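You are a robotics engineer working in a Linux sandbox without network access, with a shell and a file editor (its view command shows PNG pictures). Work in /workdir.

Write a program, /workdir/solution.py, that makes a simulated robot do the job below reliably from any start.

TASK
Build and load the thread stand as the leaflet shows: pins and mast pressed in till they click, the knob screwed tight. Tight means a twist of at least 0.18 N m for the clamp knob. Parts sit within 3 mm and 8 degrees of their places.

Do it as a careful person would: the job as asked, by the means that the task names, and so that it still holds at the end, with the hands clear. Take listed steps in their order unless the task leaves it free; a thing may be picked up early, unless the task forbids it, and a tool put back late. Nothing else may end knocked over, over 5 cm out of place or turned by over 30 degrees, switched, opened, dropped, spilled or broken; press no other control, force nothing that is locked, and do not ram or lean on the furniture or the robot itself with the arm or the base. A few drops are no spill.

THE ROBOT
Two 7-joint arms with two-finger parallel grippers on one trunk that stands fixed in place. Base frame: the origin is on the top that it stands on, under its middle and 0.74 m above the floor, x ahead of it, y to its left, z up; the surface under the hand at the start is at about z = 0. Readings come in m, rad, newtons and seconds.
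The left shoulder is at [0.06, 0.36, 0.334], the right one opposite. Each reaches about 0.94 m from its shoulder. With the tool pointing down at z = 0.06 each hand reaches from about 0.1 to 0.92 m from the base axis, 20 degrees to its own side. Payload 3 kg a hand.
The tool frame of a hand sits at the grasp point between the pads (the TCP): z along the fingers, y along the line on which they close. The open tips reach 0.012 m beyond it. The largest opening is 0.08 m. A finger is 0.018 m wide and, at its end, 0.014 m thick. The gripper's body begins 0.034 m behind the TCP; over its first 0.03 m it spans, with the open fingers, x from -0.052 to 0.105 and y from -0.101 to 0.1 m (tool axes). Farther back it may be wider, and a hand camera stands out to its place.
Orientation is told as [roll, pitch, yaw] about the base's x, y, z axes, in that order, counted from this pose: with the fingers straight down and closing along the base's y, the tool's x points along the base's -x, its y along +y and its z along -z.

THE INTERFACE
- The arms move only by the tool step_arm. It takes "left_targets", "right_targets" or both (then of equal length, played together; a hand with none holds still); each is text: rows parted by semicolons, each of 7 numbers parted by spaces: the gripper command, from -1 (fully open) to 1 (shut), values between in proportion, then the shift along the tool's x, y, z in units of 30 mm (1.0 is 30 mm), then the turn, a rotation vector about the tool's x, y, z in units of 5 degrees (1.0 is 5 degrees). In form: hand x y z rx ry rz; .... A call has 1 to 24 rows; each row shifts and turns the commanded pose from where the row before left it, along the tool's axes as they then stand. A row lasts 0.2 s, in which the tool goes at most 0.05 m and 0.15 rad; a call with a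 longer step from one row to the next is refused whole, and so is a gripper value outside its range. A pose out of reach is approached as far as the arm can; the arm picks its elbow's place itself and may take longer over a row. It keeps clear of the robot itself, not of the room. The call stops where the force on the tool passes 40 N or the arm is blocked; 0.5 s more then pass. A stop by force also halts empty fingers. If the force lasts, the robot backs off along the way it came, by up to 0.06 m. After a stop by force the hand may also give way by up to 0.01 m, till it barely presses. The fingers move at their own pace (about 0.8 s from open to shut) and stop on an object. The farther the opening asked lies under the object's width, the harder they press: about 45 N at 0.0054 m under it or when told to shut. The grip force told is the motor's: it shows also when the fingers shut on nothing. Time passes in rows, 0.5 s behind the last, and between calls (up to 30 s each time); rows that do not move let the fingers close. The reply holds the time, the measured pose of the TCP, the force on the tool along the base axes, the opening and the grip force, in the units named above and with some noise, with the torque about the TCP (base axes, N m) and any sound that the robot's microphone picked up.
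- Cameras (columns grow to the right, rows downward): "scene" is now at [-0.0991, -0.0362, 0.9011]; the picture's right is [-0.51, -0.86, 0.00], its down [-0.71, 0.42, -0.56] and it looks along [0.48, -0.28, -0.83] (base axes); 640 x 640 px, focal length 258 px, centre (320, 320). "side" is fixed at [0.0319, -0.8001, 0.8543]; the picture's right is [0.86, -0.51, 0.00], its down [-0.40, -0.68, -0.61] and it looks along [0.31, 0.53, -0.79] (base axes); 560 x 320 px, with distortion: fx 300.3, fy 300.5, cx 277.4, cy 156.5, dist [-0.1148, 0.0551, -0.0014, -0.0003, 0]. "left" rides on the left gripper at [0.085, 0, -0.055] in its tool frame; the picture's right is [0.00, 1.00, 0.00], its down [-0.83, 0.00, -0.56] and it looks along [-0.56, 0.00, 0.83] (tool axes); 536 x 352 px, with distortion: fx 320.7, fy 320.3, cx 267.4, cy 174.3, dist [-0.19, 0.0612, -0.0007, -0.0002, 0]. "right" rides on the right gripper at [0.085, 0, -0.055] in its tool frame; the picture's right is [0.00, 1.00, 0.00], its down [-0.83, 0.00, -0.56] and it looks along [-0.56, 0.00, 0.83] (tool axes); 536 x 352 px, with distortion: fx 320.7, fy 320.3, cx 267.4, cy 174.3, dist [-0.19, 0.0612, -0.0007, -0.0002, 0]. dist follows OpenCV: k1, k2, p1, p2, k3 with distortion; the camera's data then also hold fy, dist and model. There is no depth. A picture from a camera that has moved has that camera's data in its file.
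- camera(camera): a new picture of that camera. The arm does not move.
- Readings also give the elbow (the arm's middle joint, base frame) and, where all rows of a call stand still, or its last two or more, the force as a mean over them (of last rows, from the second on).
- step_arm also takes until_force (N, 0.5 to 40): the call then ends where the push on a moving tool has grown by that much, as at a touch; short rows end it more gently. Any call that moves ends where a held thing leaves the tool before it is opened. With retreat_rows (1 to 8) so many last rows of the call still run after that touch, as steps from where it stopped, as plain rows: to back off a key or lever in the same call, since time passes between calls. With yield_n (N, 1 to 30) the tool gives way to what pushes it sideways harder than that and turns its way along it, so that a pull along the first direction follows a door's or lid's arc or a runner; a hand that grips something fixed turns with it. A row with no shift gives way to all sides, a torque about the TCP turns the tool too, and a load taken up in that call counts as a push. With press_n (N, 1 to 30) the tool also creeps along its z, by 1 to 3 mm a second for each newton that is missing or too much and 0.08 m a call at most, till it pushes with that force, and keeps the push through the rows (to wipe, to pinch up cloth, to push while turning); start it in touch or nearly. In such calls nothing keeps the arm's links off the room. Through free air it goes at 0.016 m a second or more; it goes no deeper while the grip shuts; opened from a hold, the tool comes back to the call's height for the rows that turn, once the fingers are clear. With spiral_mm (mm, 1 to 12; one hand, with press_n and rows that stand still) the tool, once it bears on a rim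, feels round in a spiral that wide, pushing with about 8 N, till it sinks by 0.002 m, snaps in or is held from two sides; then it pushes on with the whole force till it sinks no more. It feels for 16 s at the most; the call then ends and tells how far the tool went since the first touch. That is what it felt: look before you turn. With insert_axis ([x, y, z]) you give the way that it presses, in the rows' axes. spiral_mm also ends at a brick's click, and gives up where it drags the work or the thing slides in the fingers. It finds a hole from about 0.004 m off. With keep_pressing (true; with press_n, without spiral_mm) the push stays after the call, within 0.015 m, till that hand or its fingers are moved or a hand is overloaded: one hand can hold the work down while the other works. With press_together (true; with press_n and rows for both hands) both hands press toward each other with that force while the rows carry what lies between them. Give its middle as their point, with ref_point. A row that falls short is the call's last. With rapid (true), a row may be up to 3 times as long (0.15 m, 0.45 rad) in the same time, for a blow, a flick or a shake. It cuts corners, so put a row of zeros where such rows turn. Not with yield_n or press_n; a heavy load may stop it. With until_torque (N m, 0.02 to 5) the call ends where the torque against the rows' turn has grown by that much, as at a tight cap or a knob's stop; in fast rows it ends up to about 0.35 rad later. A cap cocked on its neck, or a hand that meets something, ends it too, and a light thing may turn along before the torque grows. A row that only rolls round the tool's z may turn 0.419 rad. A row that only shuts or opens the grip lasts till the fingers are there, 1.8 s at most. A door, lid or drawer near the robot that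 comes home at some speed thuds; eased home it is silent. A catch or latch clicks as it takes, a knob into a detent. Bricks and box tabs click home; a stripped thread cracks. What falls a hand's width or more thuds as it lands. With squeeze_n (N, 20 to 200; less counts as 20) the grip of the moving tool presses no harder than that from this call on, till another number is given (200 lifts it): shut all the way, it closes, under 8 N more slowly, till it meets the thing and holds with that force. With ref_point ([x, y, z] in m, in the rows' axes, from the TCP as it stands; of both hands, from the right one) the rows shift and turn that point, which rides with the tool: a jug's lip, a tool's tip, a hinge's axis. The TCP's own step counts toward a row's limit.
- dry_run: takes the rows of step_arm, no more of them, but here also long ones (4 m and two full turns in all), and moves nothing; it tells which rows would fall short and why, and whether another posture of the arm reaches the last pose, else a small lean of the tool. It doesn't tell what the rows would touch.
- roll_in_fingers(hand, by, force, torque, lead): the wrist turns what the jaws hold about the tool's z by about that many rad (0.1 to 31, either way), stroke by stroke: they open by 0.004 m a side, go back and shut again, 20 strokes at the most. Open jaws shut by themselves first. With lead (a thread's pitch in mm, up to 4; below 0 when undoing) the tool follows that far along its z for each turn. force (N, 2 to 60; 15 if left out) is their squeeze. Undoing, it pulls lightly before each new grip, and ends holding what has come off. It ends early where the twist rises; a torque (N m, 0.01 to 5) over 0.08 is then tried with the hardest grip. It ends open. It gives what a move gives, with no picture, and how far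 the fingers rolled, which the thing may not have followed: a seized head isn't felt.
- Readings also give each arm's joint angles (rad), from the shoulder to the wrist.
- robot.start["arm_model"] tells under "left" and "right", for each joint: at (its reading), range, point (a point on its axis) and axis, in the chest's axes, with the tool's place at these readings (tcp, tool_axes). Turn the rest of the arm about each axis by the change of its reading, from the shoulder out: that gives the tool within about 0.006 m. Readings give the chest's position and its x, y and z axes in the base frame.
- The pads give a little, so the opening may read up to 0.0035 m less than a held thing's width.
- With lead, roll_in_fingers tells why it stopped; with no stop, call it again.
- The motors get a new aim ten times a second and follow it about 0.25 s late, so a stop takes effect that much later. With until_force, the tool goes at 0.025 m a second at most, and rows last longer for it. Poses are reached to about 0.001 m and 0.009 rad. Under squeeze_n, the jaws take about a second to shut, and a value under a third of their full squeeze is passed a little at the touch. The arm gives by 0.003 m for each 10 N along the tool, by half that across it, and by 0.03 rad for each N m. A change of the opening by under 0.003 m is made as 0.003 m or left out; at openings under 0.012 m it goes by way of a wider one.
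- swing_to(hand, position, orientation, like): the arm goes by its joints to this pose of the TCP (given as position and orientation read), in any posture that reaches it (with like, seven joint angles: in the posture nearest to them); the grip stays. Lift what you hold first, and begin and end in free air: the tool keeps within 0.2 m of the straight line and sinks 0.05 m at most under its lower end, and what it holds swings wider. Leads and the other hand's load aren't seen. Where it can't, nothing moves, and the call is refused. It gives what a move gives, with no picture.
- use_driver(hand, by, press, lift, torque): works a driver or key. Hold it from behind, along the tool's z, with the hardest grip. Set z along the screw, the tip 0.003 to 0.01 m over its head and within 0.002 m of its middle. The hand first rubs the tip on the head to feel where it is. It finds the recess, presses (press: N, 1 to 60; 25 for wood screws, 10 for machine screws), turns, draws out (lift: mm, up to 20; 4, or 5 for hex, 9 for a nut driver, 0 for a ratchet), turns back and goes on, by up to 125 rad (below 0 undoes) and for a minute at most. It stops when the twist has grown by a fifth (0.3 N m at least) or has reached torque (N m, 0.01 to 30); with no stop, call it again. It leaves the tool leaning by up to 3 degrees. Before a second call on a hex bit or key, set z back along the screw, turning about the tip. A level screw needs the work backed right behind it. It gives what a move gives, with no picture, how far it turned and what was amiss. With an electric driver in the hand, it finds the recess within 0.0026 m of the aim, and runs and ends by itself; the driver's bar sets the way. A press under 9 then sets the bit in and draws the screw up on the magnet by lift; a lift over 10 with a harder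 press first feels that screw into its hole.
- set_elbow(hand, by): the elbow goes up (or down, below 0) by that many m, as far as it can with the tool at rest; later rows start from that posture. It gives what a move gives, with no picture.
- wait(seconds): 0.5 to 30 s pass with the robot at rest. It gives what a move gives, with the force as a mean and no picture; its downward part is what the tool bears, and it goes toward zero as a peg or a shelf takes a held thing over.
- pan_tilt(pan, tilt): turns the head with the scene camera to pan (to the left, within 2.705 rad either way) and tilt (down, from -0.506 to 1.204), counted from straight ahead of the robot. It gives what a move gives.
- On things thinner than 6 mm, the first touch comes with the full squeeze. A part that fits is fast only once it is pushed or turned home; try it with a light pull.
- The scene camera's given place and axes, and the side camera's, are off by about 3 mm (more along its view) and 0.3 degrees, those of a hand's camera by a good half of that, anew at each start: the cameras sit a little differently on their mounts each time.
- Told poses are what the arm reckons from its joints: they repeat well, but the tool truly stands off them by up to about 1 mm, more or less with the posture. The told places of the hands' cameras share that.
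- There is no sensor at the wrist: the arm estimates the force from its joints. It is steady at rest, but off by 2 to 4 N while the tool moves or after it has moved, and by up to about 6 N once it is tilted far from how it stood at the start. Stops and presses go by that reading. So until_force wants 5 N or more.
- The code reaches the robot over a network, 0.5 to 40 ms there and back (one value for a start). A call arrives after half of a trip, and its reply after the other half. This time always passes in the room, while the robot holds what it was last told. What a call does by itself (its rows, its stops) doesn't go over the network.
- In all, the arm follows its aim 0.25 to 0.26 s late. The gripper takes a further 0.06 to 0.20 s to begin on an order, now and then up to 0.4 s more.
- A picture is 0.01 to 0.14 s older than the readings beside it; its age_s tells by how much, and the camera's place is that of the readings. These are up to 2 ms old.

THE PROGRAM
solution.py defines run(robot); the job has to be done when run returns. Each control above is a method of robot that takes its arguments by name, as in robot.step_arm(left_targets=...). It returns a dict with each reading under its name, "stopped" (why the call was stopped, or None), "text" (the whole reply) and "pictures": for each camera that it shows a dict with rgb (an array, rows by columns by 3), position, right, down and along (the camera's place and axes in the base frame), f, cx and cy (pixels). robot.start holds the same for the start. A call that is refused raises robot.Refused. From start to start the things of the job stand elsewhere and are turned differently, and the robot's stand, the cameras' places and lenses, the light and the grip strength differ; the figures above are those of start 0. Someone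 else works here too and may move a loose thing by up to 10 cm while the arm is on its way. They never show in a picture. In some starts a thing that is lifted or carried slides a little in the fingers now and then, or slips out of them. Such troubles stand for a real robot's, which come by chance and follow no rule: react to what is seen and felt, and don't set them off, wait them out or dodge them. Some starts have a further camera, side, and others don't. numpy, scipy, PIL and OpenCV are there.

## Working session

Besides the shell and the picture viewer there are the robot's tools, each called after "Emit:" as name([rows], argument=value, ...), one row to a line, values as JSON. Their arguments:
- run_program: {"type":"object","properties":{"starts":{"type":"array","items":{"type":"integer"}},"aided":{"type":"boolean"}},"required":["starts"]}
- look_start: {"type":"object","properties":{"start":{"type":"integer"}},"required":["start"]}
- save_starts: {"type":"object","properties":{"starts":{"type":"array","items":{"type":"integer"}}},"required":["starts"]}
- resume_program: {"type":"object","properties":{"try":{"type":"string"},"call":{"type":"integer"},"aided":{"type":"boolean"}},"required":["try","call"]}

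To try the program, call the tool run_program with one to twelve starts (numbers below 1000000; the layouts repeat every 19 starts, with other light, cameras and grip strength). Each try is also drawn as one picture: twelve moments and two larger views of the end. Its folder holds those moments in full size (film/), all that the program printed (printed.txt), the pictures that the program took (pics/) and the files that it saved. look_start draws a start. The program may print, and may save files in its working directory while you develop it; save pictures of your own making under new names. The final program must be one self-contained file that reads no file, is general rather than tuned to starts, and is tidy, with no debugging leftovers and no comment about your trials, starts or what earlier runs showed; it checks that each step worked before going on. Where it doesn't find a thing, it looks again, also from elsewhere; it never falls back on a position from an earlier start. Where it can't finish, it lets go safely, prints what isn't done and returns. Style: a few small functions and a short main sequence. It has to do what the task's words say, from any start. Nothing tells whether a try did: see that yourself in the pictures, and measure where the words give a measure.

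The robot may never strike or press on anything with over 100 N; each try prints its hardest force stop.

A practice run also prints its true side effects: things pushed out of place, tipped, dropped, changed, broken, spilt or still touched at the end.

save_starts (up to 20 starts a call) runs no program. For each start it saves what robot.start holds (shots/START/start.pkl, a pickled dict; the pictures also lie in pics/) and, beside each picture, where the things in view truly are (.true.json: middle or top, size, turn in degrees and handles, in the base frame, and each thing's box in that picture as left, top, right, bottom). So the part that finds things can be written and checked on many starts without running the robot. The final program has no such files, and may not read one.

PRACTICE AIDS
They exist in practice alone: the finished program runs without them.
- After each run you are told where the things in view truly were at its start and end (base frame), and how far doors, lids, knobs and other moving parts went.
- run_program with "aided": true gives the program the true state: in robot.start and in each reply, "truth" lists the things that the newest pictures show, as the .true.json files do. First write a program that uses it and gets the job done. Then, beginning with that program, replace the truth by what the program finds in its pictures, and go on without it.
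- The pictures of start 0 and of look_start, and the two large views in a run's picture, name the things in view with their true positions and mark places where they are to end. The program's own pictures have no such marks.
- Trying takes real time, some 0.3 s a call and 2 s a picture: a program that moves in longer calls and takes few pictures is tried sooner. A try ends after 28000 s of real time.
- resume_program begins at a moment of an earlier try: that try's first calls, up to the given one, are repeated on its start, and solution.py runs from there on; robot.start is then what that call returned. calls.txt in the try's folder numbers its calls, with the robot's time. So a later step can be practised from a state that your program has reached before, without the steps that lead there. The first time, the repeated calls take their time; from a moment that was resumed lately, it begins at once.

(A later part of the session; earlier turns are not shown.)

```bash
cd /workdir; cat dev/b_arm.py dev/f_world.py
```

```text
# ---------------------------------------------------------------- arms

HAND = np.array([  # boxes in the tool frame: x from, x to, y from, y to, z from, z to
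    [-0.023, 0.023, -0.102, 0.102, -0.060, -0.034], [-0.032, 0.032, -0.104, 0.104, -0.160, -0.055],
    [-0.053, -0.03, -0.020, 0.020, -0.085, -0.045], [0.078, 0.116, -0.018, 0.018, -0.088, -0.048],
    [0.030, 0.085, -0.010, 0.010, -0.105, -0.068], [-0.05, 0.05, -0.05, 0.05, -0.300, -0.105]])
CAMERA_AT, CAMERA_ALONG = np.array([0.085, 0, -0.055]), np.array([-0.5628, 0, 0.8266])
WRIST = 0.21


def hand_boxes(opening):
    """Middles and half sizes of the hand's boxes, the four of the fingers last."""
    h = opening / 2
    fingers = np.array([[-0.009, 0.009, h, h + 0.014, -0.012, 0.012],
                        [-0.011, 0.011, h + 0.003, h + 0.027, -0.036, -0.012]])
    boxes = np.vstack([HAND, fingers, fingers[:, [0, 1, 3, 2, 4, 5]] * [1, 1, -1, -1, 1, 1]])
    return (boxes[:, 1::2] + boxes[:, ::2]) / 2, (boxes[:, 1::2] - boxes[:, ::2]) / 2


def apart(a, b):
    """Least distance between two sets of balls."""
    return (cdist(a[:, :3], b[:, :3]) - a[:, 3:] - b[:, 3]).min(initial=1)


class Arm:
    def __init__(self, robot, readings, side):
        self.robot, self.readings, self.side = robot, readings, side
        self.sign = 1 if side == 'left' else -1
        model = robot.start['arm_model'][side]
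        self.shoulder = np.add(robot.start['chest position'], model['point'][0])
        self.opening, self.command, self.mount, self.heard = 0.08, self.pose, np.eye(4), ''

    def call(self, control, **arguments):
        reply = getattr(self.robot, control)(**arguments)
        self.readings.update(reply)
        self.heard += reply['text']
        log_call(self, control, arguments, reply)  # DEV
        return reply

    @property
    def pose(self):
        angles = self.readings[self.side + '_orientation']
        return pose(self.readings[self.side + '_position'], Rotation.from_euler('xyz', angles).as_matrix() @ DOWN)

    @property
    def width(self):
        return self.readings[self.side + '_gripper_width']

    def polar(self, T):
        """A pose as the arm feels it: the wrist's bearing and radius, height, twist and tilt."""
        wrist = apply(T, [0, 0, -WRIST]) - self.shoulder
        bearing = np.arctan2(wrist[1], wrist[0])
        _, _, z, w = Rotation.from_matrix(T[:3, :3] @ DOWN).as_quat()
        yaw = 2 * np.arctan2(z, w)
        tilt = Rotation.from_matrix(spin(-yaw) @ T[:3, :3] @ DOWN).as_rotvec()
        twist = wrap(yaw - bearing + self.sign * np.pi / 4)
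        return np.array([bearing, np.hypot(*wrist[:2]), T[2, 3], twist, tilt[0], tilt[1]])

    def from_polar(self, v):
        R = spin(v[3] + v[0] - self.sign * np.pi / 4) @ turn([v[4], v[5], 0]) @ DOWN
        xy = self.shoulder[:2] + v[1] * np.array([np.cos(v[0]), np.sin(v[0])]) + WRIST * R[:2, 2]
        return pose([*xy, v[2]], R)

    def strain(self, T):
        """0 for an easy pose, 1 or more for one at the limits of the arm."""
        _, radius, _, twist, tx, ty = self.polar(T)
        wrist = apply(T, [0, 0, -WRIST]) - self.shoulder
        folded = np.hypot(radius - 0.088, max(0, wrist[2] - 0.04))
        return max(0, (0.245 - folded) / 0.052, (0.27 - radius) / 0.05, (np.linalg.norm(wrist) - 0.68) / 0.11,
                   (abs(twist) - 1.9) / 0.85, (np.hypot(tx, ty) - 0.65) / 0.4)

    def forearm(self, T):
        """Balls round the wrist and forearm, the elbow being up."""
        wrist, z = apply(T, [0, 0, -WRIST]), T[:3, 2]
        side = unit(np.cross(UP, wrist - self.shoulder))
        wrist = wrist - 0.088 * unit(np.cross(z, side))
        span = min(np.linalg.norm(wrist - self.shoulder), 0.71)
        along, out = (span ** 2 - 0.0476) / (2 * span), unit(wrist - self.shoulder)
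        elbow = self.shoulder + along * out + np.sqrt(max(0.1067 - along ** 2, 0)) * np.cross(out, side)
        return np.vstack([beads(wrist + s * side, elbow + s * side, 0.07, 0.06) for s in (-0.055, 0.055)])

    def clearance(self, poses, opening, balls, load=None):
        """Least distance from the arm, and from the balls of its load, to the table and the room's balls."""
        middle, half = hand_boxes(opening)
        least, tall = 1.0, balls[(balls[:, 2] > 0.07) & (np.linalg.norm(balls[:, :2] - self.shoulder[:2], axis=1) > 0.01)]
        for T in poses:
            near = balls[np.linalg.norm(balls[:, :3] - apply(T, [0, 0, -0.1]), axis=1) < 0.25]
            local = (near[:, :3] - T[:3, 3]) @ T[:3, :3]
            hand = np.linalg.norm(np.maximum(np.abs(local[:, None] - middle) - half, 0), axis=2) - near[:, 3:]
            lowest = (apply(T, middle)[:, 2] - half @ np.abs(T[2, :3]))[:len(HAND)].min() - 0.005
            least = min(least, hand.min(initial=1), lowest, apart(self.forearm(T), tall),
                        1 if load is None else apart(moved(T, load), balls))
        return least

    def arc(self, A, B):
        """Poses from A to B round the shoulder, the wrist twisting the way that it can."""
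        a, b = self.polar(A), self.polar(B)
        n = int(max(gap(A, B)[0] / 0.06, np.abs(b - a)[3:].max() / 0.25)) + 1
        return [self.from_polar(v) for v in np.linspace(a, b, n + 1)[1:]]

    def rows(self, way, step=0.045, angle=0.14):
        grip = np.clip(1 - self.opening / 0.04, -1, 1)
        rows, A = [], self.command
        for B in way:
            shift, vector = B[:3, 3] - A[:3, 3], Rotation.from_matrix(A[:3, :3].T @ B[:3, :3]).as_rotvec()
            n = int(max(np.linalg.norm(shift) / step, np.linalg.norm(vector) / angle)) + 1
            for i in range(n):
                R = A[:3, :3] @ turn(vector * i / n)
                rows.append(' '.join('%.5f' % v for v in (grip, *shift @ R / n / 0.03, *np.degrees(vector) / n / 5)))
            A = B
        return rows

    def reaches(self, *legs):
        way = [T for leg in legs for T in leg[::-(len(leg) // 10 + 1)][::-1]]
        try:
            reply = self.robot.dry_run(**{self.side + '_targets': ';'.join(self.rows(way, 2.0, 3.2))})
        except self.robot.Refused as e:
            note('refused', e)  # DEV
            return False
        note('dry', self.side, reply['text'][:150]) if 'short' in reply['text'] else 0  # DEV
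        return 'short' not in reply['text']

    def follow(self, way, step=0.045, **options):
        """Moves through the poses; returns the last reply, which tells of any stop."""
        rows = self.rows(way, step)
        for i in range(0, len(rows), 24):
            reply = self.call('step_arm', **{self.side + '_targets': ';'.join(rows[i:i + 24])}, **options)
            if reply['stopped']:
                break
        astray = gap(self.pose, way[-1])[0] > 0.006
        self.command = self.pose if reply['stopped'] or astray or 'press_n' in options else way[-1]
        return reply

    def move(self, way, step=0.045):
        reply = self.follow(way, step)
        distance, angle = gap(self.pose, way[-1])
        if reply['stopped'] or distance > 0.02 or angle > 0.1:
            raise Retry('the %s arm did not get there (%s)' % (self.side, reply['stopped'] or 'out of reach'))

    def settle(self, T, step=0.02):
        """Goes straight to a near pose and takes out what error remains."""
        self.move([T], step)
        for _ in range(3):
            if np.all(np.less(gap(self.pose, T), (0.0007, 0.008))):
                return
            self.call('wait', seconds=0.5)
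            if not np.all(np.less(gap(self.pose, T), (0.0007, 0.008))):
                self.command = self.pose
                self.move([T], step)

    def grip(self, opening, **options):
        self.opening = opening
        return self.follow([self.command], **options)

    def press(self, force, **options):
        return self.follow([self.command] * 5, press_n=force, insert_axis=list(-self.command[2, :3]), **options)

    def route(self, A, B, balls, opening, load=None):
        """Up, over and down from A to B, no higher than need be; first outward where the way up is barred."""
        def room(*corners):
            return self.clearance([T for a, b in zip(corners, corners[1:]) for T in self.arc(a, b)], opening, balls, load)

        start, end = (min(0.003, self.clearance([T], opening, balls, load) - 0.002) for T in (A, B))
        level = max(A[2, 3], B[2, 3])
        for out in (0, 0.05, 0.1):
            foot = self.from_polar(self.polar(A) + [0, out, 0, 0, 0, 0])
            for z in np.r_[level:0.5:0.02, level - 0.03:0.14:-0.03]:
                top, brink = raised(foot, z - A[2, 3]), raised(B, z - B[2, 3])
                if room(top, top, brink) > 0.018 and room(A, foot, top) > start and room(brink, B) > end:
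                    return [foot] * (out > 0) + [top] * bool(z != A[2, 3]) + self.arc(top, brink) + [B] * bool(z != B[2, 3])
        return None


# ---------------------------------------------------------------- keeping track of the things

NAMES = ['base', 'tray', 'tray', 'leaflet', 'rack', 'red cone', 'blue cone', 'cream cone'] + ['holder'] * 3 + \
        ['guide', 'mast', 'knob'] + ['pin'] * 3
FINDING = {  # least share of edges that counts as seen; pitch and yaws of the search; slack in height and in tilt
    'base': (0.40, 0.006, range(0, 360, 4), 0, 0), 'tray': (0.35, 0.006, range(0, 180, 4), 0, 0),
    'leaflet': (0.25, 0.006, range(-45, 46, 3), 0, 0), 'rack': (0.30, 0, (), 0, 0),
    'cone': (0.30, 0.003, (0,), 0.001, 0.005), 'holder': (0.40, 0.003, (0,), 0.001, 0.005),
    'guide': (0.45, 0.005, range(0, 360, 4), 0.01, 0.15), 'mast': (0.28, 0.003, (0, 45, 90, 135), 0, 0.03),
    'knob': (0.40, 0.003, (0,), 0.001, 0), 'pin': (0.27, 0.002, (0,), 0.0005, 0.02)}
MOUNT_SLACK = np.repeat([0.002, 0.003], 3)


def grid(x0, x1, y0, y1, pitch):
    xy = np.mgrid[x0:x1 + 1e-6:pitch, y0:y1 + 1e-6:pitch].reshape(2, -1).T
    return np.c_[xy, np.zeros(len(xy))]


class Thing:
    def __init__(self, name):
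        self.name, self.kind = name, name.split()[-1]
        self.shape = SHAPES[self.kind]
        self.T, self.fitted, self.fast, self.not_at = None, False, False, []

    @property
    def balls(self):
        return moved(self.T, BALLS[self.kind])


class World:
    def __init__(self, robot):
        readings = dict(robot.start)
        self.arms = [Arm(robot, readings, side) for side in ('left', 'right')]
        self.things = [Thing(name) for name in NAMES]
        self.base = self.things[0]

    def known(self, but=None, kind=None):
        return [t for t in self.things if t is not but and t.T is not None and kind in (None, t.kind)]

    def balls(self, arm, but=None):
        """All that the arm has to keep clear of: the things, both arms' columns and the head's pole."""
        robot = [beads([*a.shoulder[:2], 0.05], a.shoulder + 0.03 * UP, 0.075, 0.03) for a in self.arms]
        robot += [[[*a.shoulder, 0.125]] for a in self.arms if a is not arm] + [beads((-0.02, 0, 0), (-0.02, 0, 0.8), 0.05, 0.04)]
        return np.vstack([t.balls for t in self.known(but)] + robot)

    def ground(self, places):
        """The places, each brought to the height of the tray, the base or the table under it."""
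        z = np.zeros(len(places))
        for kind, half, top in (('tray', (0.137, 0.092), 0.004), ('base', (0.134, 0.066), 0.012)):
            for thing in self.known(kind=kind):
                z[(np.abs(apply(inv(thing.T), places)[:, :2]) < half).all(1)] = top
        return np.c_[places[:, :2], z]

    def go(self, arm, T, held=None, load=None):
        for other in self.arms:
            if other is not arm:
                self.park(other)
        self.travel(arm, T, held, load)

    def travel(self, arm, T, held=None, load=None):
        way = arm.route(arm.command, T, self.balls(arm, held), max(arm.opening, arm.width), load)
        if way is None:
            raise Retry('the %s arm finds no free way' % arm.side)
        arm.move(way)

    def park(self, arm):
        rest = arm.from_polar([arm.sign * 1.3, 0.48, 0.36, arm.sign * np.pi / 4, 0, 0])
        if gap(arm.pose, rest)[0] > 0.03:
            self.travel(arm, rest)

    def look(self, arm):
        view = View(arm.call('camera', camera=arm.side)['pictures'][arm.side], arm)
        keep(self, view)  # DEV
        return view

    def look_down(self, points, height):
        """Pictures from straight above the points, each by the arm that gets there most easily."""
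        views = []
        for point in points:
            poses = [(arm, pose(np.r_[point[:2], height] - aim(yaw, 0.6) @ CAMERA_AT, aim(yaw, 0.6)), abs(yaw) / 3)
                     for arm in self.arms for yaw in (0, -0.8, 0.8)]
            arm, T, _ = min(poses, key=lambda p: p[0].strain(p[1]) + p[2] + 0.5 * (p[0].sign * (point[1] + 0.1) < 0))
            arm.opening = 0.08
            self.go(arm, T)
            views.append(self.look(arm))
        return views

    def match(self, thing, views, T, rise=0.0, reach=0.012):
        """The pose near T that fits the views best, and how sure it is. `rise` is added slack in height."""
        _, _, yaws, z_slack, tilt = FINDING[thing.kind]
        others, big = [(t.shape, t.T) for t in self.known(thing)], thing.shape.radius > 0.08
        places = T[:3, 3] + grid(-reach, reach, -reach, reach, 0.001)
        starts = [pose(places[edge_match(thing.shape, views, T[:3, :3], places, big).argmax()], T[:3, :3])]
        if thing.kind == 'mast':
            starts += [T @ nudge([0, 0, 0, x, y, 0]) for x in (-0.025, 0, 0.025) for y in (-0.025, 0, 0.025)]
        slack = [0.005, 0.005, z_slack + rise, tilt, tilt, 0.1 * (len(yaws) != 1)]
        reaches = (5, 4, 3, 2, 1.5, 1, 1) if big else (2, 1.5, 1.5, 1, 1)
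        T, share, _ = max((fit(thing.shape, views, T, slack, others, reaches) for T in starts), key=lambda f: f[1])
        return T, share * min(1, 2 * colour_match(thing, views, T[:3, :3], T[None, :3, 3])[0])

    def accept(self, thing, matches):
        """Takes the surest of the matches as the thing's pose, if it is sure enough."""
        T, sureness = max(matches, key=lambda m: m[1], default=(None, 0))
        report(self, thing, T, sureness, matches)  # DEV
        if sureness < FINDING[thing.kind][0]:
            return False
        if thing is self.base:
            for part in self.things:
                part.T = T @ inv(thing.T) @ part.T if part.fitted else part.T
        thing.T = T
        return True

    def refit(self, thing, views, **options):
        return self.accept(thing, [self.match(thing, views, thing.T, **options)])

    def usual_places(self, thing):
        """Where the thing was seen last, and the holders that are made for it."""
        places = [] if thing.T is None else [thing.T]
        if thing.kind == 'rack':
            places = [tray.T @ pose(R=spin(yaw)) for tray in self.known(kind='tray') for yaw in (0, np.pi)]
        for rack in self.known(kind='rack'):
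            places += {'pin': [rack.T @ pose([*at, 0.004]) for at in SLEEVES],
                       'mast': [rack.T @ pose([*SOCKET, 0.004], spin(np.pi / 2))]}.get(thing.kind, [])
        return places

    def locate(self, thing, views, area, hints=()):
        """Finds the thing at one of its usual or hinted places, else anywhere in the area."""
        def taken(T):
            spots = [t.T for t in self.known(thing, thing.kind)] + thing.not_at
            return any(gap(T, spot)[0] < (0.1 if thing.kind == 'tray' else 0.012) for spot in spots)

        def crowded(T):
            loose = [t.balls for t in self.known(thing) if t.kind in PARTS]
            return any(apart(moved(T, BALLS[thing.kind]), balls) < -0.005 for balls in loose)

        matches = [self.match(thing, views, T, reach=0.005) for T in self.usual_places(thing) + list(hints)]
        if self.accept(thing, [m for m in matches if not taken(m[0])]):
            return True
        _, pitch, yaws, _, _ = FINDING[thing.kind]
        if not pitch:
            return False
        places = grid(*area, pitch)
        places = self.ground(places) + 0.004 * UP * (thing.kind == 'guide') if thing.kind in PARTS else places
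        found = candidates(thing, views, [spin(np.radians(yaw)) for yaw in yaws], places, 8)
        matches = [self.match(thing, views, T, reach=0.003) for T in found if not taken(T)]
        return self.accept(thing, [m for m in matches if not taken(m[0]) and not crowded(m[0])])

    def calibrate(self, views):
        """Learns how each camera sits on its hand by looking at the base from four sides."""
        for arm in self.arms[::-1]:
            above = arm.polar(pose(self.base.T[:3, 3] + 0.28 * UP, DOWN))
            own = [view for view in views if view.arm is arm]
            for twist in np.array([-2.1, -0.7, 0.7, 2.1]) * arm.sign:
                self.go(arm, arm.from_polar([above[0], np.clip(above[1], 0.36, 0.62), above[2], twist, 0, 0]))
                own.append(self.look(arm))
            _, share, mount = fit(self.base.shape, own, self.base.T, [0.01, 0.01, 0, 0, 0, 0.1],
                                  reaches=(6, 6, 4, 3, 2, 1.5, 1, 1), mount_slack=MOUNT_SLACK)
            note('mount', arm.side, share, mount[:3, 3])  # DEV
            if share < FINDING['base'][0]:
                raise Retry('the %s camera could not be calibrated on the base' % arm.side)
            arm.mount = arm.mount @ mount

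    def survey(self, shift=0.0, calibrate=False):
        """Looks over the whole work area and finds all things that are not yet fitted to the stand."""
        views = self.look_down([(0.32 + shift, y + shift) for y in (0.33, 0.16, -0.01, -0.17, -0.34, -0.51)], 0.43)
        area = (0.1, 0.7, -0.8, 0.55)
        if calibrate and self.locate(self.base, views, area):
            self.calibrate(views)
        for thing in self.things:
            if not thing.fitted and not self.locate(thing, views, area):
                if thing is self.base:
                    raise Retry('the base is not in sight')
                thing.T = None
```

```bash
cd /workdir; cat dev/d_plan.py dev/g_task.py dev/z_log.py
```

```text
# ---------------------------------------------------------------- choosing grasps

Part = namedtuple('Part', 'grasp width opening squeeze entry release seat')
PARTS = {  # heights: of the grasp on the part; of its foot where it meets the stand, is let go, and ends
    'pin': Part(0.076, 0.010, 0.032, 200, 0.024, 0.012, 0.012),
    'holder': Part(0.022, 0.029, 0.046, 200, 0.104, 0.052, 0.024),
    'cone': Part(0.074, 0.044, 0.072, 20, 0.104, 0.029, 0.029),
    'mast': Part(0.192, 0.013, 0.040, 200, 0.038, 0.012, 0.012),
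    'guide': Part(0.0, 0.022, 0.040, 200, 0.234, 0.212, 0.212),
    'knob': Part(0.016, 0.029, 0.050, 200, 0.234, 0.230, 0.224)}
ROUND = np.arange(24) * np.pi / 12
Grasp = namedtuple('Grasp', 'cost arm thing pick put')


def grasp_families(kind):
    """(cost, fit for the stand, tool poses in the part's frame); the poses of one family hold the part alike."""
    at = PARTS[kind].grasp * UP
    if kind == 'guide':
        return [(abs(lean - 0.4) + 15 * abs(x - 0.022) + 150 * high, abs(x) < 0.045,
                 [pose([x * np.cos(yaw), 0, high + 0.012 * np.cos(lean) + 0.009 * abs(np.sin(lean))], aim(yaw, lean))])
                for yaw in (0, np.pi) for lean in (-0.4, 0, 0.3, 0.55, 0.8) for x in (-0.06, -0.022, 0.022, 0.04, 0.06)
                for high in (0.0015, 0.005)]
    if kind == 'mast':
        return [(abs(lean) + side / 3, True, [pose(at, aim(side + yaw, lean)) for yaw in (0, np.pi)])
                for side in (np.pi / 2, 0) for lean in (0, 0.3, -0.3, 0.6)]
    return [(abs(lean) + 0.3 * (lean < 0), kind != 'knob' or lean == 0,
             [pose(at + 0.003 * UP * (kind == 'knob' and lean != 0), aim(yaw, lean)) for yaw in ROUND])
            for lean in (0, 0.2, 0.4, 0.6, 0.75, -0.2, -0.4, -0.6)]


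def stance_cost(arm, T, rise, opening, balls):
    """The cost of coming straight down to T from `rise` above; infinite if the arm can't or would touch something."""
    strain = max(arm.strain(T), arm.strain(raised(T, rise)))
    room = arm.clearance([raised(T, z) for z in (0, 0.02, 0.045, rise)], opening, balls) if strain < 1 else 0
    return strain ** 2 + max(0, 0.016 - room) * 120 + 0.03 * abs(arm.polar(T)[3]) if room > 0.001 else np.inf


def stances(world, thing, T, on_stand=False):
    """For each arm and family of grasps, the costs of its poses when the thing is at T."""
    part, costs = PARTS[thing.kind], {}
    rise = 0.07 + on_stand * max(0, part.entry - part.release - 0.03)
    for arm in world.arms:
        balls = world.balls(arm, thing)
        balls = balls[(np.linalg.norm(balls[:, :2] - T[:2, 3], axis=1) > 0.008) | (balls[:, 2] < 0.02)]
        if on_stand and thing.kind == 'knob':
            balls = balls[np.abs(balls[:, 2] - T[2, 3]) > 0.03]
        for i, (_, fits, family) in enumerate(grasp_families(thing.kind)):
            if fits or not on_stand:
                costs[arm, i] = np.array([stance_cost(arm, T @ G, rise, part.opening, balls) for G in family])
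    return costs


def grasps(thing, picks, puts):
    """The grasps that serve at both ends of a move, the easiest first."""
    families, options = grasp_families(thing.kind), []
    for (arm, i), costs in puts.items():
        cost, _, family = families[i]
        options += [Grasp(cost + picks[arm, i][a] + costs[b], arm, thing, family[a], family[b])
                    for a in np.argsort(picks[arm, i])[:3] for b in np.argsort(costs)[:2]]
    return sorted((g for g in options if np.isfinite(g.cost)), key=lambda g: g.cost)


def free_spots(world, thing):
    """A few level places between the trays' outer edges where the thing can be set down, the roomiest first."""
    ys = [tray.T[1, 3] for tray in world.known(kind='tray')] + [world.base.T[1, 3]]
    balls, spots = world.balls(None, thing), []
    for place in world.ground(grid(0.24, 0.4, min(ys) - 0.06, max(ys) + 0.06, 0.02)):
        for yaw in np.arange(8) * np.pi / 4 if thing.kind in ('guide', 'mast') else (0,):
            T = pose(place, spin(yaw))
            room = apart(moved(T, BALLS[thing.kind]), balls)
            if room > 0.012 and place[2] < 0.01:
                spots.append((min(room, 0.06) - 0.1 * abs(place[1]), T))
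    best = []
    for _, T in sorted(spots, key=lambda s: -s[0]):
        if len(best) < 8 and all(gap(T, other)[0] > 0.07 or gap(T, other)[1] > 0.5 for other in best):
            best.append(T)
    return best


def choose(world, things, target):
    """The next move, as (grasp, where to, whether that is the target): directly, or by way of a free spot."""
    puts = stances(world, things[0], target, True)
    picks = [stances(world, thing, thing.T) for thing in things]
    direct = [(g.cost, g, target) for thing, at in zip(things, picks) for g in grasps(thing, at, puts)]
    moves = sorted(direct, key=lambda m: m[0])[:20]
    for detour in (False, True):
        for spot in free_spots(world, things[0]) if detour else ():
            there = stances(world, things[0], spot)
            onward = min((g.cost for g in grasps(things[0], there, puts)), default=np.inf)
            moves += [(1.5 + g.cost + onward, g, spot) for g in grasps(things[0], picks[0], there)[:4] if np.isfinite(onward)]
        moves.sort(key=lambda m: m[0])
        while moves and (detour or moves[0][0] < 3):
            cost, grasp, where = moves.pop(0)
            if feasible(world, grasp, where, where is target):
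                note('==', grasp.thing.name, grasp.arm.side, 'cost', cost, 'direct' if where is target else 'VIA %s' % where[:3, 3], grasp.arm.polar(grasp.thing.T @ grasp.pick).round(2), grasp.arm.polar(where @ grasp.put).round(2))  # DEV
                return grasp, where, where is target
    raise Retry('no way to carry the %s' % things[0].name)


def hover(kind, on_stand):
    """How far above the place of release the part is carried to."""
    return 0.022 + (PARTS[kind].entry - PARTS[kind].release if on_stand else 0.02)


def feasible(world, grasp, where, on_stand):
    """Whether there are free ways to the thing and on with it, and the arm's dry run finds them in reach."""
    _, arm, thing, G, H = grasp
    part, pick, put = PARTS[thing.kind], thing.T @ G, where @ H
    there = arm.route(arm.command, raised(pick, 0.06), world.balls(arm), part.opening)
    onward = there and arm.route(raised(pick, 0.04), raised(put, hover(thing.kind, on_stand)),
                                 world.balls(arm, thing), part.width, moved(inv(G), BALLS[thing.kind]))
    if not onward:
        return False
    for other in world.arms:
        if other is not arm:
            world.park(other)
    return arm.reaches(there, [pick], onward, [put, raised(put, 0.06)])


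# ---------------------------------------------------------------- the job

STEPS = ([('pin', at) for at in BOSSES] + [('holder', at) for at in BOSSES]
         + list(zip(('red cone', 'cream cone', 'blue cone'), BOSSES))
         + [(name, (0, MAST_Y)) for name in ('mast', 'guide', 'knob')])
CARRIERS = {'holder': ('pin', 0.092), 'cone': ('pin', 0.092), 'guide': ('mast', 0.211), 'knob': ('guide', 0.012)}
TIGHT = 0.3


def seat_of(world, kind, at):
    """Where a part belongs: at its place on the base, in line with the top of the part that takes it."""
    T = world.base.T @ pose([*at, PARTS[kind].seat])
    if kind in CARRIERS:
        name, top = CARRIERS[kind]
        T[:2, 3] = apply(min(world.known(kind=name), key=lambda t: gap(t.T, T)[0]).T, top * UP)[:2]
    return T


def is_seated(thing, seat):
    offset = thing.T[:3, 3] - seat[:3, 3]
    return np.hypot(*offset[:2]) < 0.004 and abs(offset[2]) < 0.003 and (thing.fast or thing.kind in ('holder', 'cone', 'guide'))


def pick_up(world, grasp):
    """Takes a closer look at the thing, grips and lifts it. Returns how it lies in the hand, None if it has been moved."""
    _, arm, thing, G, _ = grasp
    part, expected = PARTS[thing.kind], thing.T
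    arm.opening = part.opening
    world.go(arm, raised(thing.T @ G, 0.06))
    if not world.refit(thing, [world.look(arm)]):
        raise Retry('the %s is no longer where it was' % thing.name)
    if gap(thing.T, expected)[0] > 0.006 or gap(thing.T, expected)[1] > 0.15:
        return None
    at = thing.T @ G
    arm.settle(raised(at, 0.03))
    arm.follow([at], 0.005, until_force=10)
    if arm.pose[2, 3] > at[2, 3] + 0.003:
        raise Retry('the fingers met something on their way to the %s' % thing.name)
    arm.grip(0, squeeze_n=part.squeeze)
    if abs(arm.width - part.width) > 0.005:
        thing.not_at += [thing.T] * (arm.width < 0.002)
        arm.grip(part.opening)
        raise Retry('the fingers missed the %s' % thing.name)
    error = pose((inv(arm.pose) @ at)[:3, 3] * [1, 0, 1])
    thing.fast = False
    arm.move([raised(at, 0.04)], 0.012)
    return error @ inv(G)


def lower(arm, put, kind):
    """Lowers the held part until it bears, feeling for the opening if it is stopped at the rim."""
    depth = PARTS[kind].entry - PARTS[kind].release
    goal, rim = raised(put, -0.004 * (kind != 'holder')), put[2, 3] + min(0.6 * depth, 0.015)
    arm.heard = ''
    reply = arm.follow([goal], 0.005, until_force=6)
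    note('down', arm.pose[:3, 3] - put[:3, 3])  # DEV
    for spiral in (3, 6):
        if arm.pose[2, 3] < rim or 'snap' in arm.heard or arm.width < PARTS[kind].width - 0.005:
            break
        arm.press(8, spiral_mm=spiral)
        arm.follow([raised(arm.command, min(0, goal[2, 3] - arm.command[2, 3]))], 0.005, until_force=6)
        note('spiral', arm.pose[:3, 3] - put[:3, 3])  # DEV
    for force in (13, 18, 24, 30) if kind in ('pin', 'mast') else ():
        if 'snap' not in arm.heard and arm.width > 0.003:
            arm.press(force)
    return 'snap' in arm.heard if kind in ('pin', 'mast') else arm.pose[2, 3] < rim


def screw_tight(arm):
    start = arm.pose[2, 3]
    for _ in range(7):
        reply = arm.call('roll_in_fingers', hand=arm.side, by=12, lead=1.0, torque=TIGHT)
        arm.command = arm.pose
        note('roll', arm.pose[2, 3] - start, reply['stopped'])  # DEV
        if 'torque asked' in reply['text']:
            return True
    return False


def put_down(world, grasp, held, where, seat=None):
    """Carries the thing to a free spot, or fits it to the stand if `seat` is given, which tells where that is by now."""
    _, arm, thing, G, H = grasp
    part, in_hand = PARTS[thing.kind], H @ inv(G)
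    height = hover(thing.kind, seat is not None)
    world.go(arm, raised(where @ H, height), thing, moved(held, BALLS[thing.kind]))
    if seat is None:
        arm.follow([raised(where @ in_hand @ inv(held), -0.003)], 0.005, until_force=6)
    else:
        held = sight(world, grasp, held)
        put = raised(seat(), part.release - part.seat) @ in_hand @ inv(held)
        arm.settle(raised(put, height - 0.008))
        if not lower(arm, put, thing.kind) and abs(arm.width - part.width) < 0.005:
            raise Retry('the %s does not go in' % thing.name)
        thing.fast = screw_tight(arm) if thing.kind == 'knob' else 'snap' in arm.heard
        where = seat()
    thing.T = where @ in_hand
    arm.grip(part.opening)
    arm.move([raised(arm.pose, 0.06)], 0.02)
    if not world.refit(thing, [world.look(arm)], rise=0.003, reach=0.002):
        raise Retry('the %s is not where it was put' % thing.name)


def sight(world, grasp, held):
    """With the part over its place, measures what is to take it. Returns how the part lies in the hand."""
    _, arm, thing, _, _ = grasp
    if thing.kind == 'guide':
        thing.T = arm.pose @ held
        held = inv(arm.pose) @ fit(thing.shape, [world.look(arm)], thing.T, [0.003, 0.0005, 0.003, 0.01, 0.08, 0.01],
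                                   reaches=(12, 8, 5, 3, 2, 1.5, 1, 1), about=arm.pose)[0]
        arm.move([pose(arm.command[:3, 3] - 0.03 * thing.T[:3, 1], arm.command[:3, :3])])
    thing.T = arm.pose @ held
    mate = world.known(kind=CARRIERS[thing.kind][0])[0] if thing.kind in ('guide', 'knob') else world.base
    if not world.refit(mate, [world.look(arm)], reach=0.006):
        raise Retry('the %s is no longer where it was' % mate.name)
    return held


def let_go(world, arm, home):
    """Puts back what the hand still holds, and lifts the hand clear."""
    arm.command = arm.pose
    if arm.opening == 0 and arm.width > 0.004:
        grasp, T = home
        try:
            arm.move([raised(arm.command, 0.03)], 0.012)
            world.go(arm, raised(T @ grasp.pick, 0.04), grasp.thing, moved(inv(grasp.pick), BALLS[grasp.thing.kind]))
            grasp.thing.T = T
        except Retry as trouble:
            print(trouble)
        arm.follow([raised(arm.command, -arm.command[2, 3])], 0.005, until_force=6)
    if arm.opening == 0:
        arm.grip(min(0.08, max(0.03, arm.width + 0.02)))
    arm.follow([raised(arm.command, np.clip(0.2 - arm.command[2, 3], 0.03, 0.12))], 0.02, until_force=15)


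def fit_part(world, name, at):
    """One step of the leaflet, tried until the part is seen to sit in its place."""
    kind, trouble, home = name.split()[-1], None, None

    def seat():
        return seat_of(world, kind, at)

    for attempt in range(12):
        spare = [t for t in world.things if t.name == name and not t.fitted]
        try:
            if trouble:
                recover(world, home, seat, attempt)
                trouble = home = None
            spare = [t for t in spare if t.T is not None]
            if not spare:
                raise Retry('no %s is in sight' % name)
            spare = [t for t in spare if np.linalg.norm((t.T - seat())[:2, 3]) < 0.03][:1] or spare
            if not is_seated(spare[0], seat()):
                grasp, where, direct = choose(world, spare, raised(seat(), PARTS[kind].release - PARTS[kind].seat))
                spare, home = [grasp.thing], (grasp, grasp.thing.T)
                held = pick_up(world, grasp)
                if held is None:
                    continue
                put_down(world, grasp, held, where, seat if direct else None)
                if not direct:
                    continue
            if not is_seated(spare[0], seat()):
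                raise Retry('it does not sit right')
            spare[0].fitted = True
            return True
        except Retry as error:
            print('%s: %s' % (name, error))
            note('RETRY')  # DEV
            trouble = error
    return False


def recover(world, home, seat, attempt):
    """Frees the hands and looks again: near where the part was last in the hand, then everywhere."""
    if home:
        (_, arm, thing, _, _), origin = home
        last = arm.pose[:2, 3]
        let_go(world, arm, home)
        views = world.look_down([last + 0.05 * spin(a + attempt)[:2, 0] for a in (0, 2.1, 4.2)], 0.38)
        area = (last[0] - 0.15, last[0] + 0.15, last[1] - 0.15, last[1] + 0.15)
        if world.refit(world.base, views) and world.locate(thing, views, area, [origin, seat()]) and attempt < 3:
            return
    world.survey(0.03 * (-1) ** attempt)


def run(robot):
    world = World(robot)
    start_log(world)  # DEV
    for arm in world.arms:
        arm.move([raised(arm.command, max(0, 0.36 - arm.command[2, 3]))])
    world.survey(calibrate=True)
    for done, (name, at) in enumerate(STEPS):
        if not fit_part(world, name, at):
            print('Not done: ' + ', '.join(step[0] for step in STEPS[done:]))
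            break
    for arm in world.arms:
        world.park(arm)
    end_log(world)  # DEV


import pickle, json, time as _time
LOG = {'n': 0, 'calls': open('calls_full.txt', 'w'), 'out': open('log.txt', 'w'), 't0': _time.time(), 'last': {}, 'truth': {}}
_print = print
def print(*a, **k):
    if 'file' in k: return _print(*a, **k)
    _print(*a); _print(*a, file=LOG['out'], flush=True)
def note(*a):
    _print('[%4.0f]' % LOG['last'].get('time', 0), *[np.round(x, 4).tolist() if isinstance(x, (np.ndarray, float, tuple)) else x for x in a], file=LOG['out'], flush=True)
def log_call(arm, control, arguments, reply):
    LOG['last'].update(reply)
    s = arm.side
    extra = [l for l in reply['text'].split('\n') if not l.startswith(('left', 'right', 'chest', 'head', 'time', 'taken'))]
    opts = {k: v for k, v in arguments.items() if 'targets' not in k}
    _print(reply.get('time'), control, s, opts, reply.get(s + '_position'), reply.get(s + '_orientation'), reply.get(s + '_force'), reply.get(s + '_gripper_width'), reply.get(s + '_gripper_force'), reply.get(s + '_joint angles'), reply.get(s + '_elbow'), extra, file=LOG['calls'], flush=True)
    if any('heard' in l or 'held' in l or 'blocked' in l for l in extra): note(control, [l[:110] for l in extra])
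    for name in {t['name'] for t in reply.get('truth') or []}:
        LOG['truth'][name] = [t for t in reply['truth'] if t['name'] == name] + LOG['truth'].get(name, [])[:3]
def keep(world, view):
    LOG['n'] += 1
    pic = dict(view.picture); pic['rgb'] = cv2.imencode('.png', pic['rgb'])[1]
    pickle.dump(dict(pic=pic, truth=LOG['last'].get('truth'), time=LOG['last'].get('time'), tool=view.arm.pose, width=view.arm.width, side=view.arm.side, mount=view.arm.mount,
                     things=[(t.name, t.T, t.fitted) for t in world.things]), open('k%03d.pkl' % LOG['n'], 'wb'))
_KEY = {'base': 'base', 'tray': 'tray', 'rack': 'pin tray', 'leaflet': 'leaflet', 'holder': 'holder', 'guide': 'thread guide', 'mast': 'mast', 'knob': 'knob', 'pin': 'spool pin',
        'red cone': 'red', 'blue cone': 'blue', 'cream cone': 'cream'}
_MID = {'base': (0, 0, .019), 'tray': (0, 0, .006), 'rack': (0, 0, .013), 'leaflet': (.0965, 0, .133), 'holder': (0, 0, .015), 'guide': (0, -.03, .006), 'mast': (0, 0, .111), 'knob': (0, 0, .009), 'pin': (0, 0, .046), 'cone': (0, 0, .048)}
def report(world, thing, T, sure, matches):
    if T is None: return note('  see', thing.name, 'nothing') if matches else None
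    c = apply(T, _MID[thing.kind]); tr = [np.array(t['centre']) for n, ts in LOG['truth'].items() if _KEY[thing.name] in n for t in ts]
    err = (1e3 * (c - min(tr, key=lambda p: np.linalg.norm(p - c)))).round(1).tolist() if tr else ''
    rest = sorted((m[1] for m in matches if gap(m[0], T)[0] > 0.01 or gap(m[0], T)[1] > 0.5), reverse=True)[:1]
    note('  see k%03d' % LOG['n'], thing.name, '%.2f' % sure + ('' if sure >= FINDING[thing.kind][0] else ' NO'), ['%.2f' % r for r in rest] or '', T[:3, 3], 'yaw %.1f tilt %.1f' % (np.degrees(heading(T)), np.degrees(np.arccos(min(1, T[2, 2])))), 'err', err)
def start_log(world): LOG['last'].update(world.arms[0].readings)
def end_log(world): print('fitted %d real %.0f pics %d' % (sum(t.fitted for t in world.things), _time.time() - LOG['t0'], LOG['n']))
```

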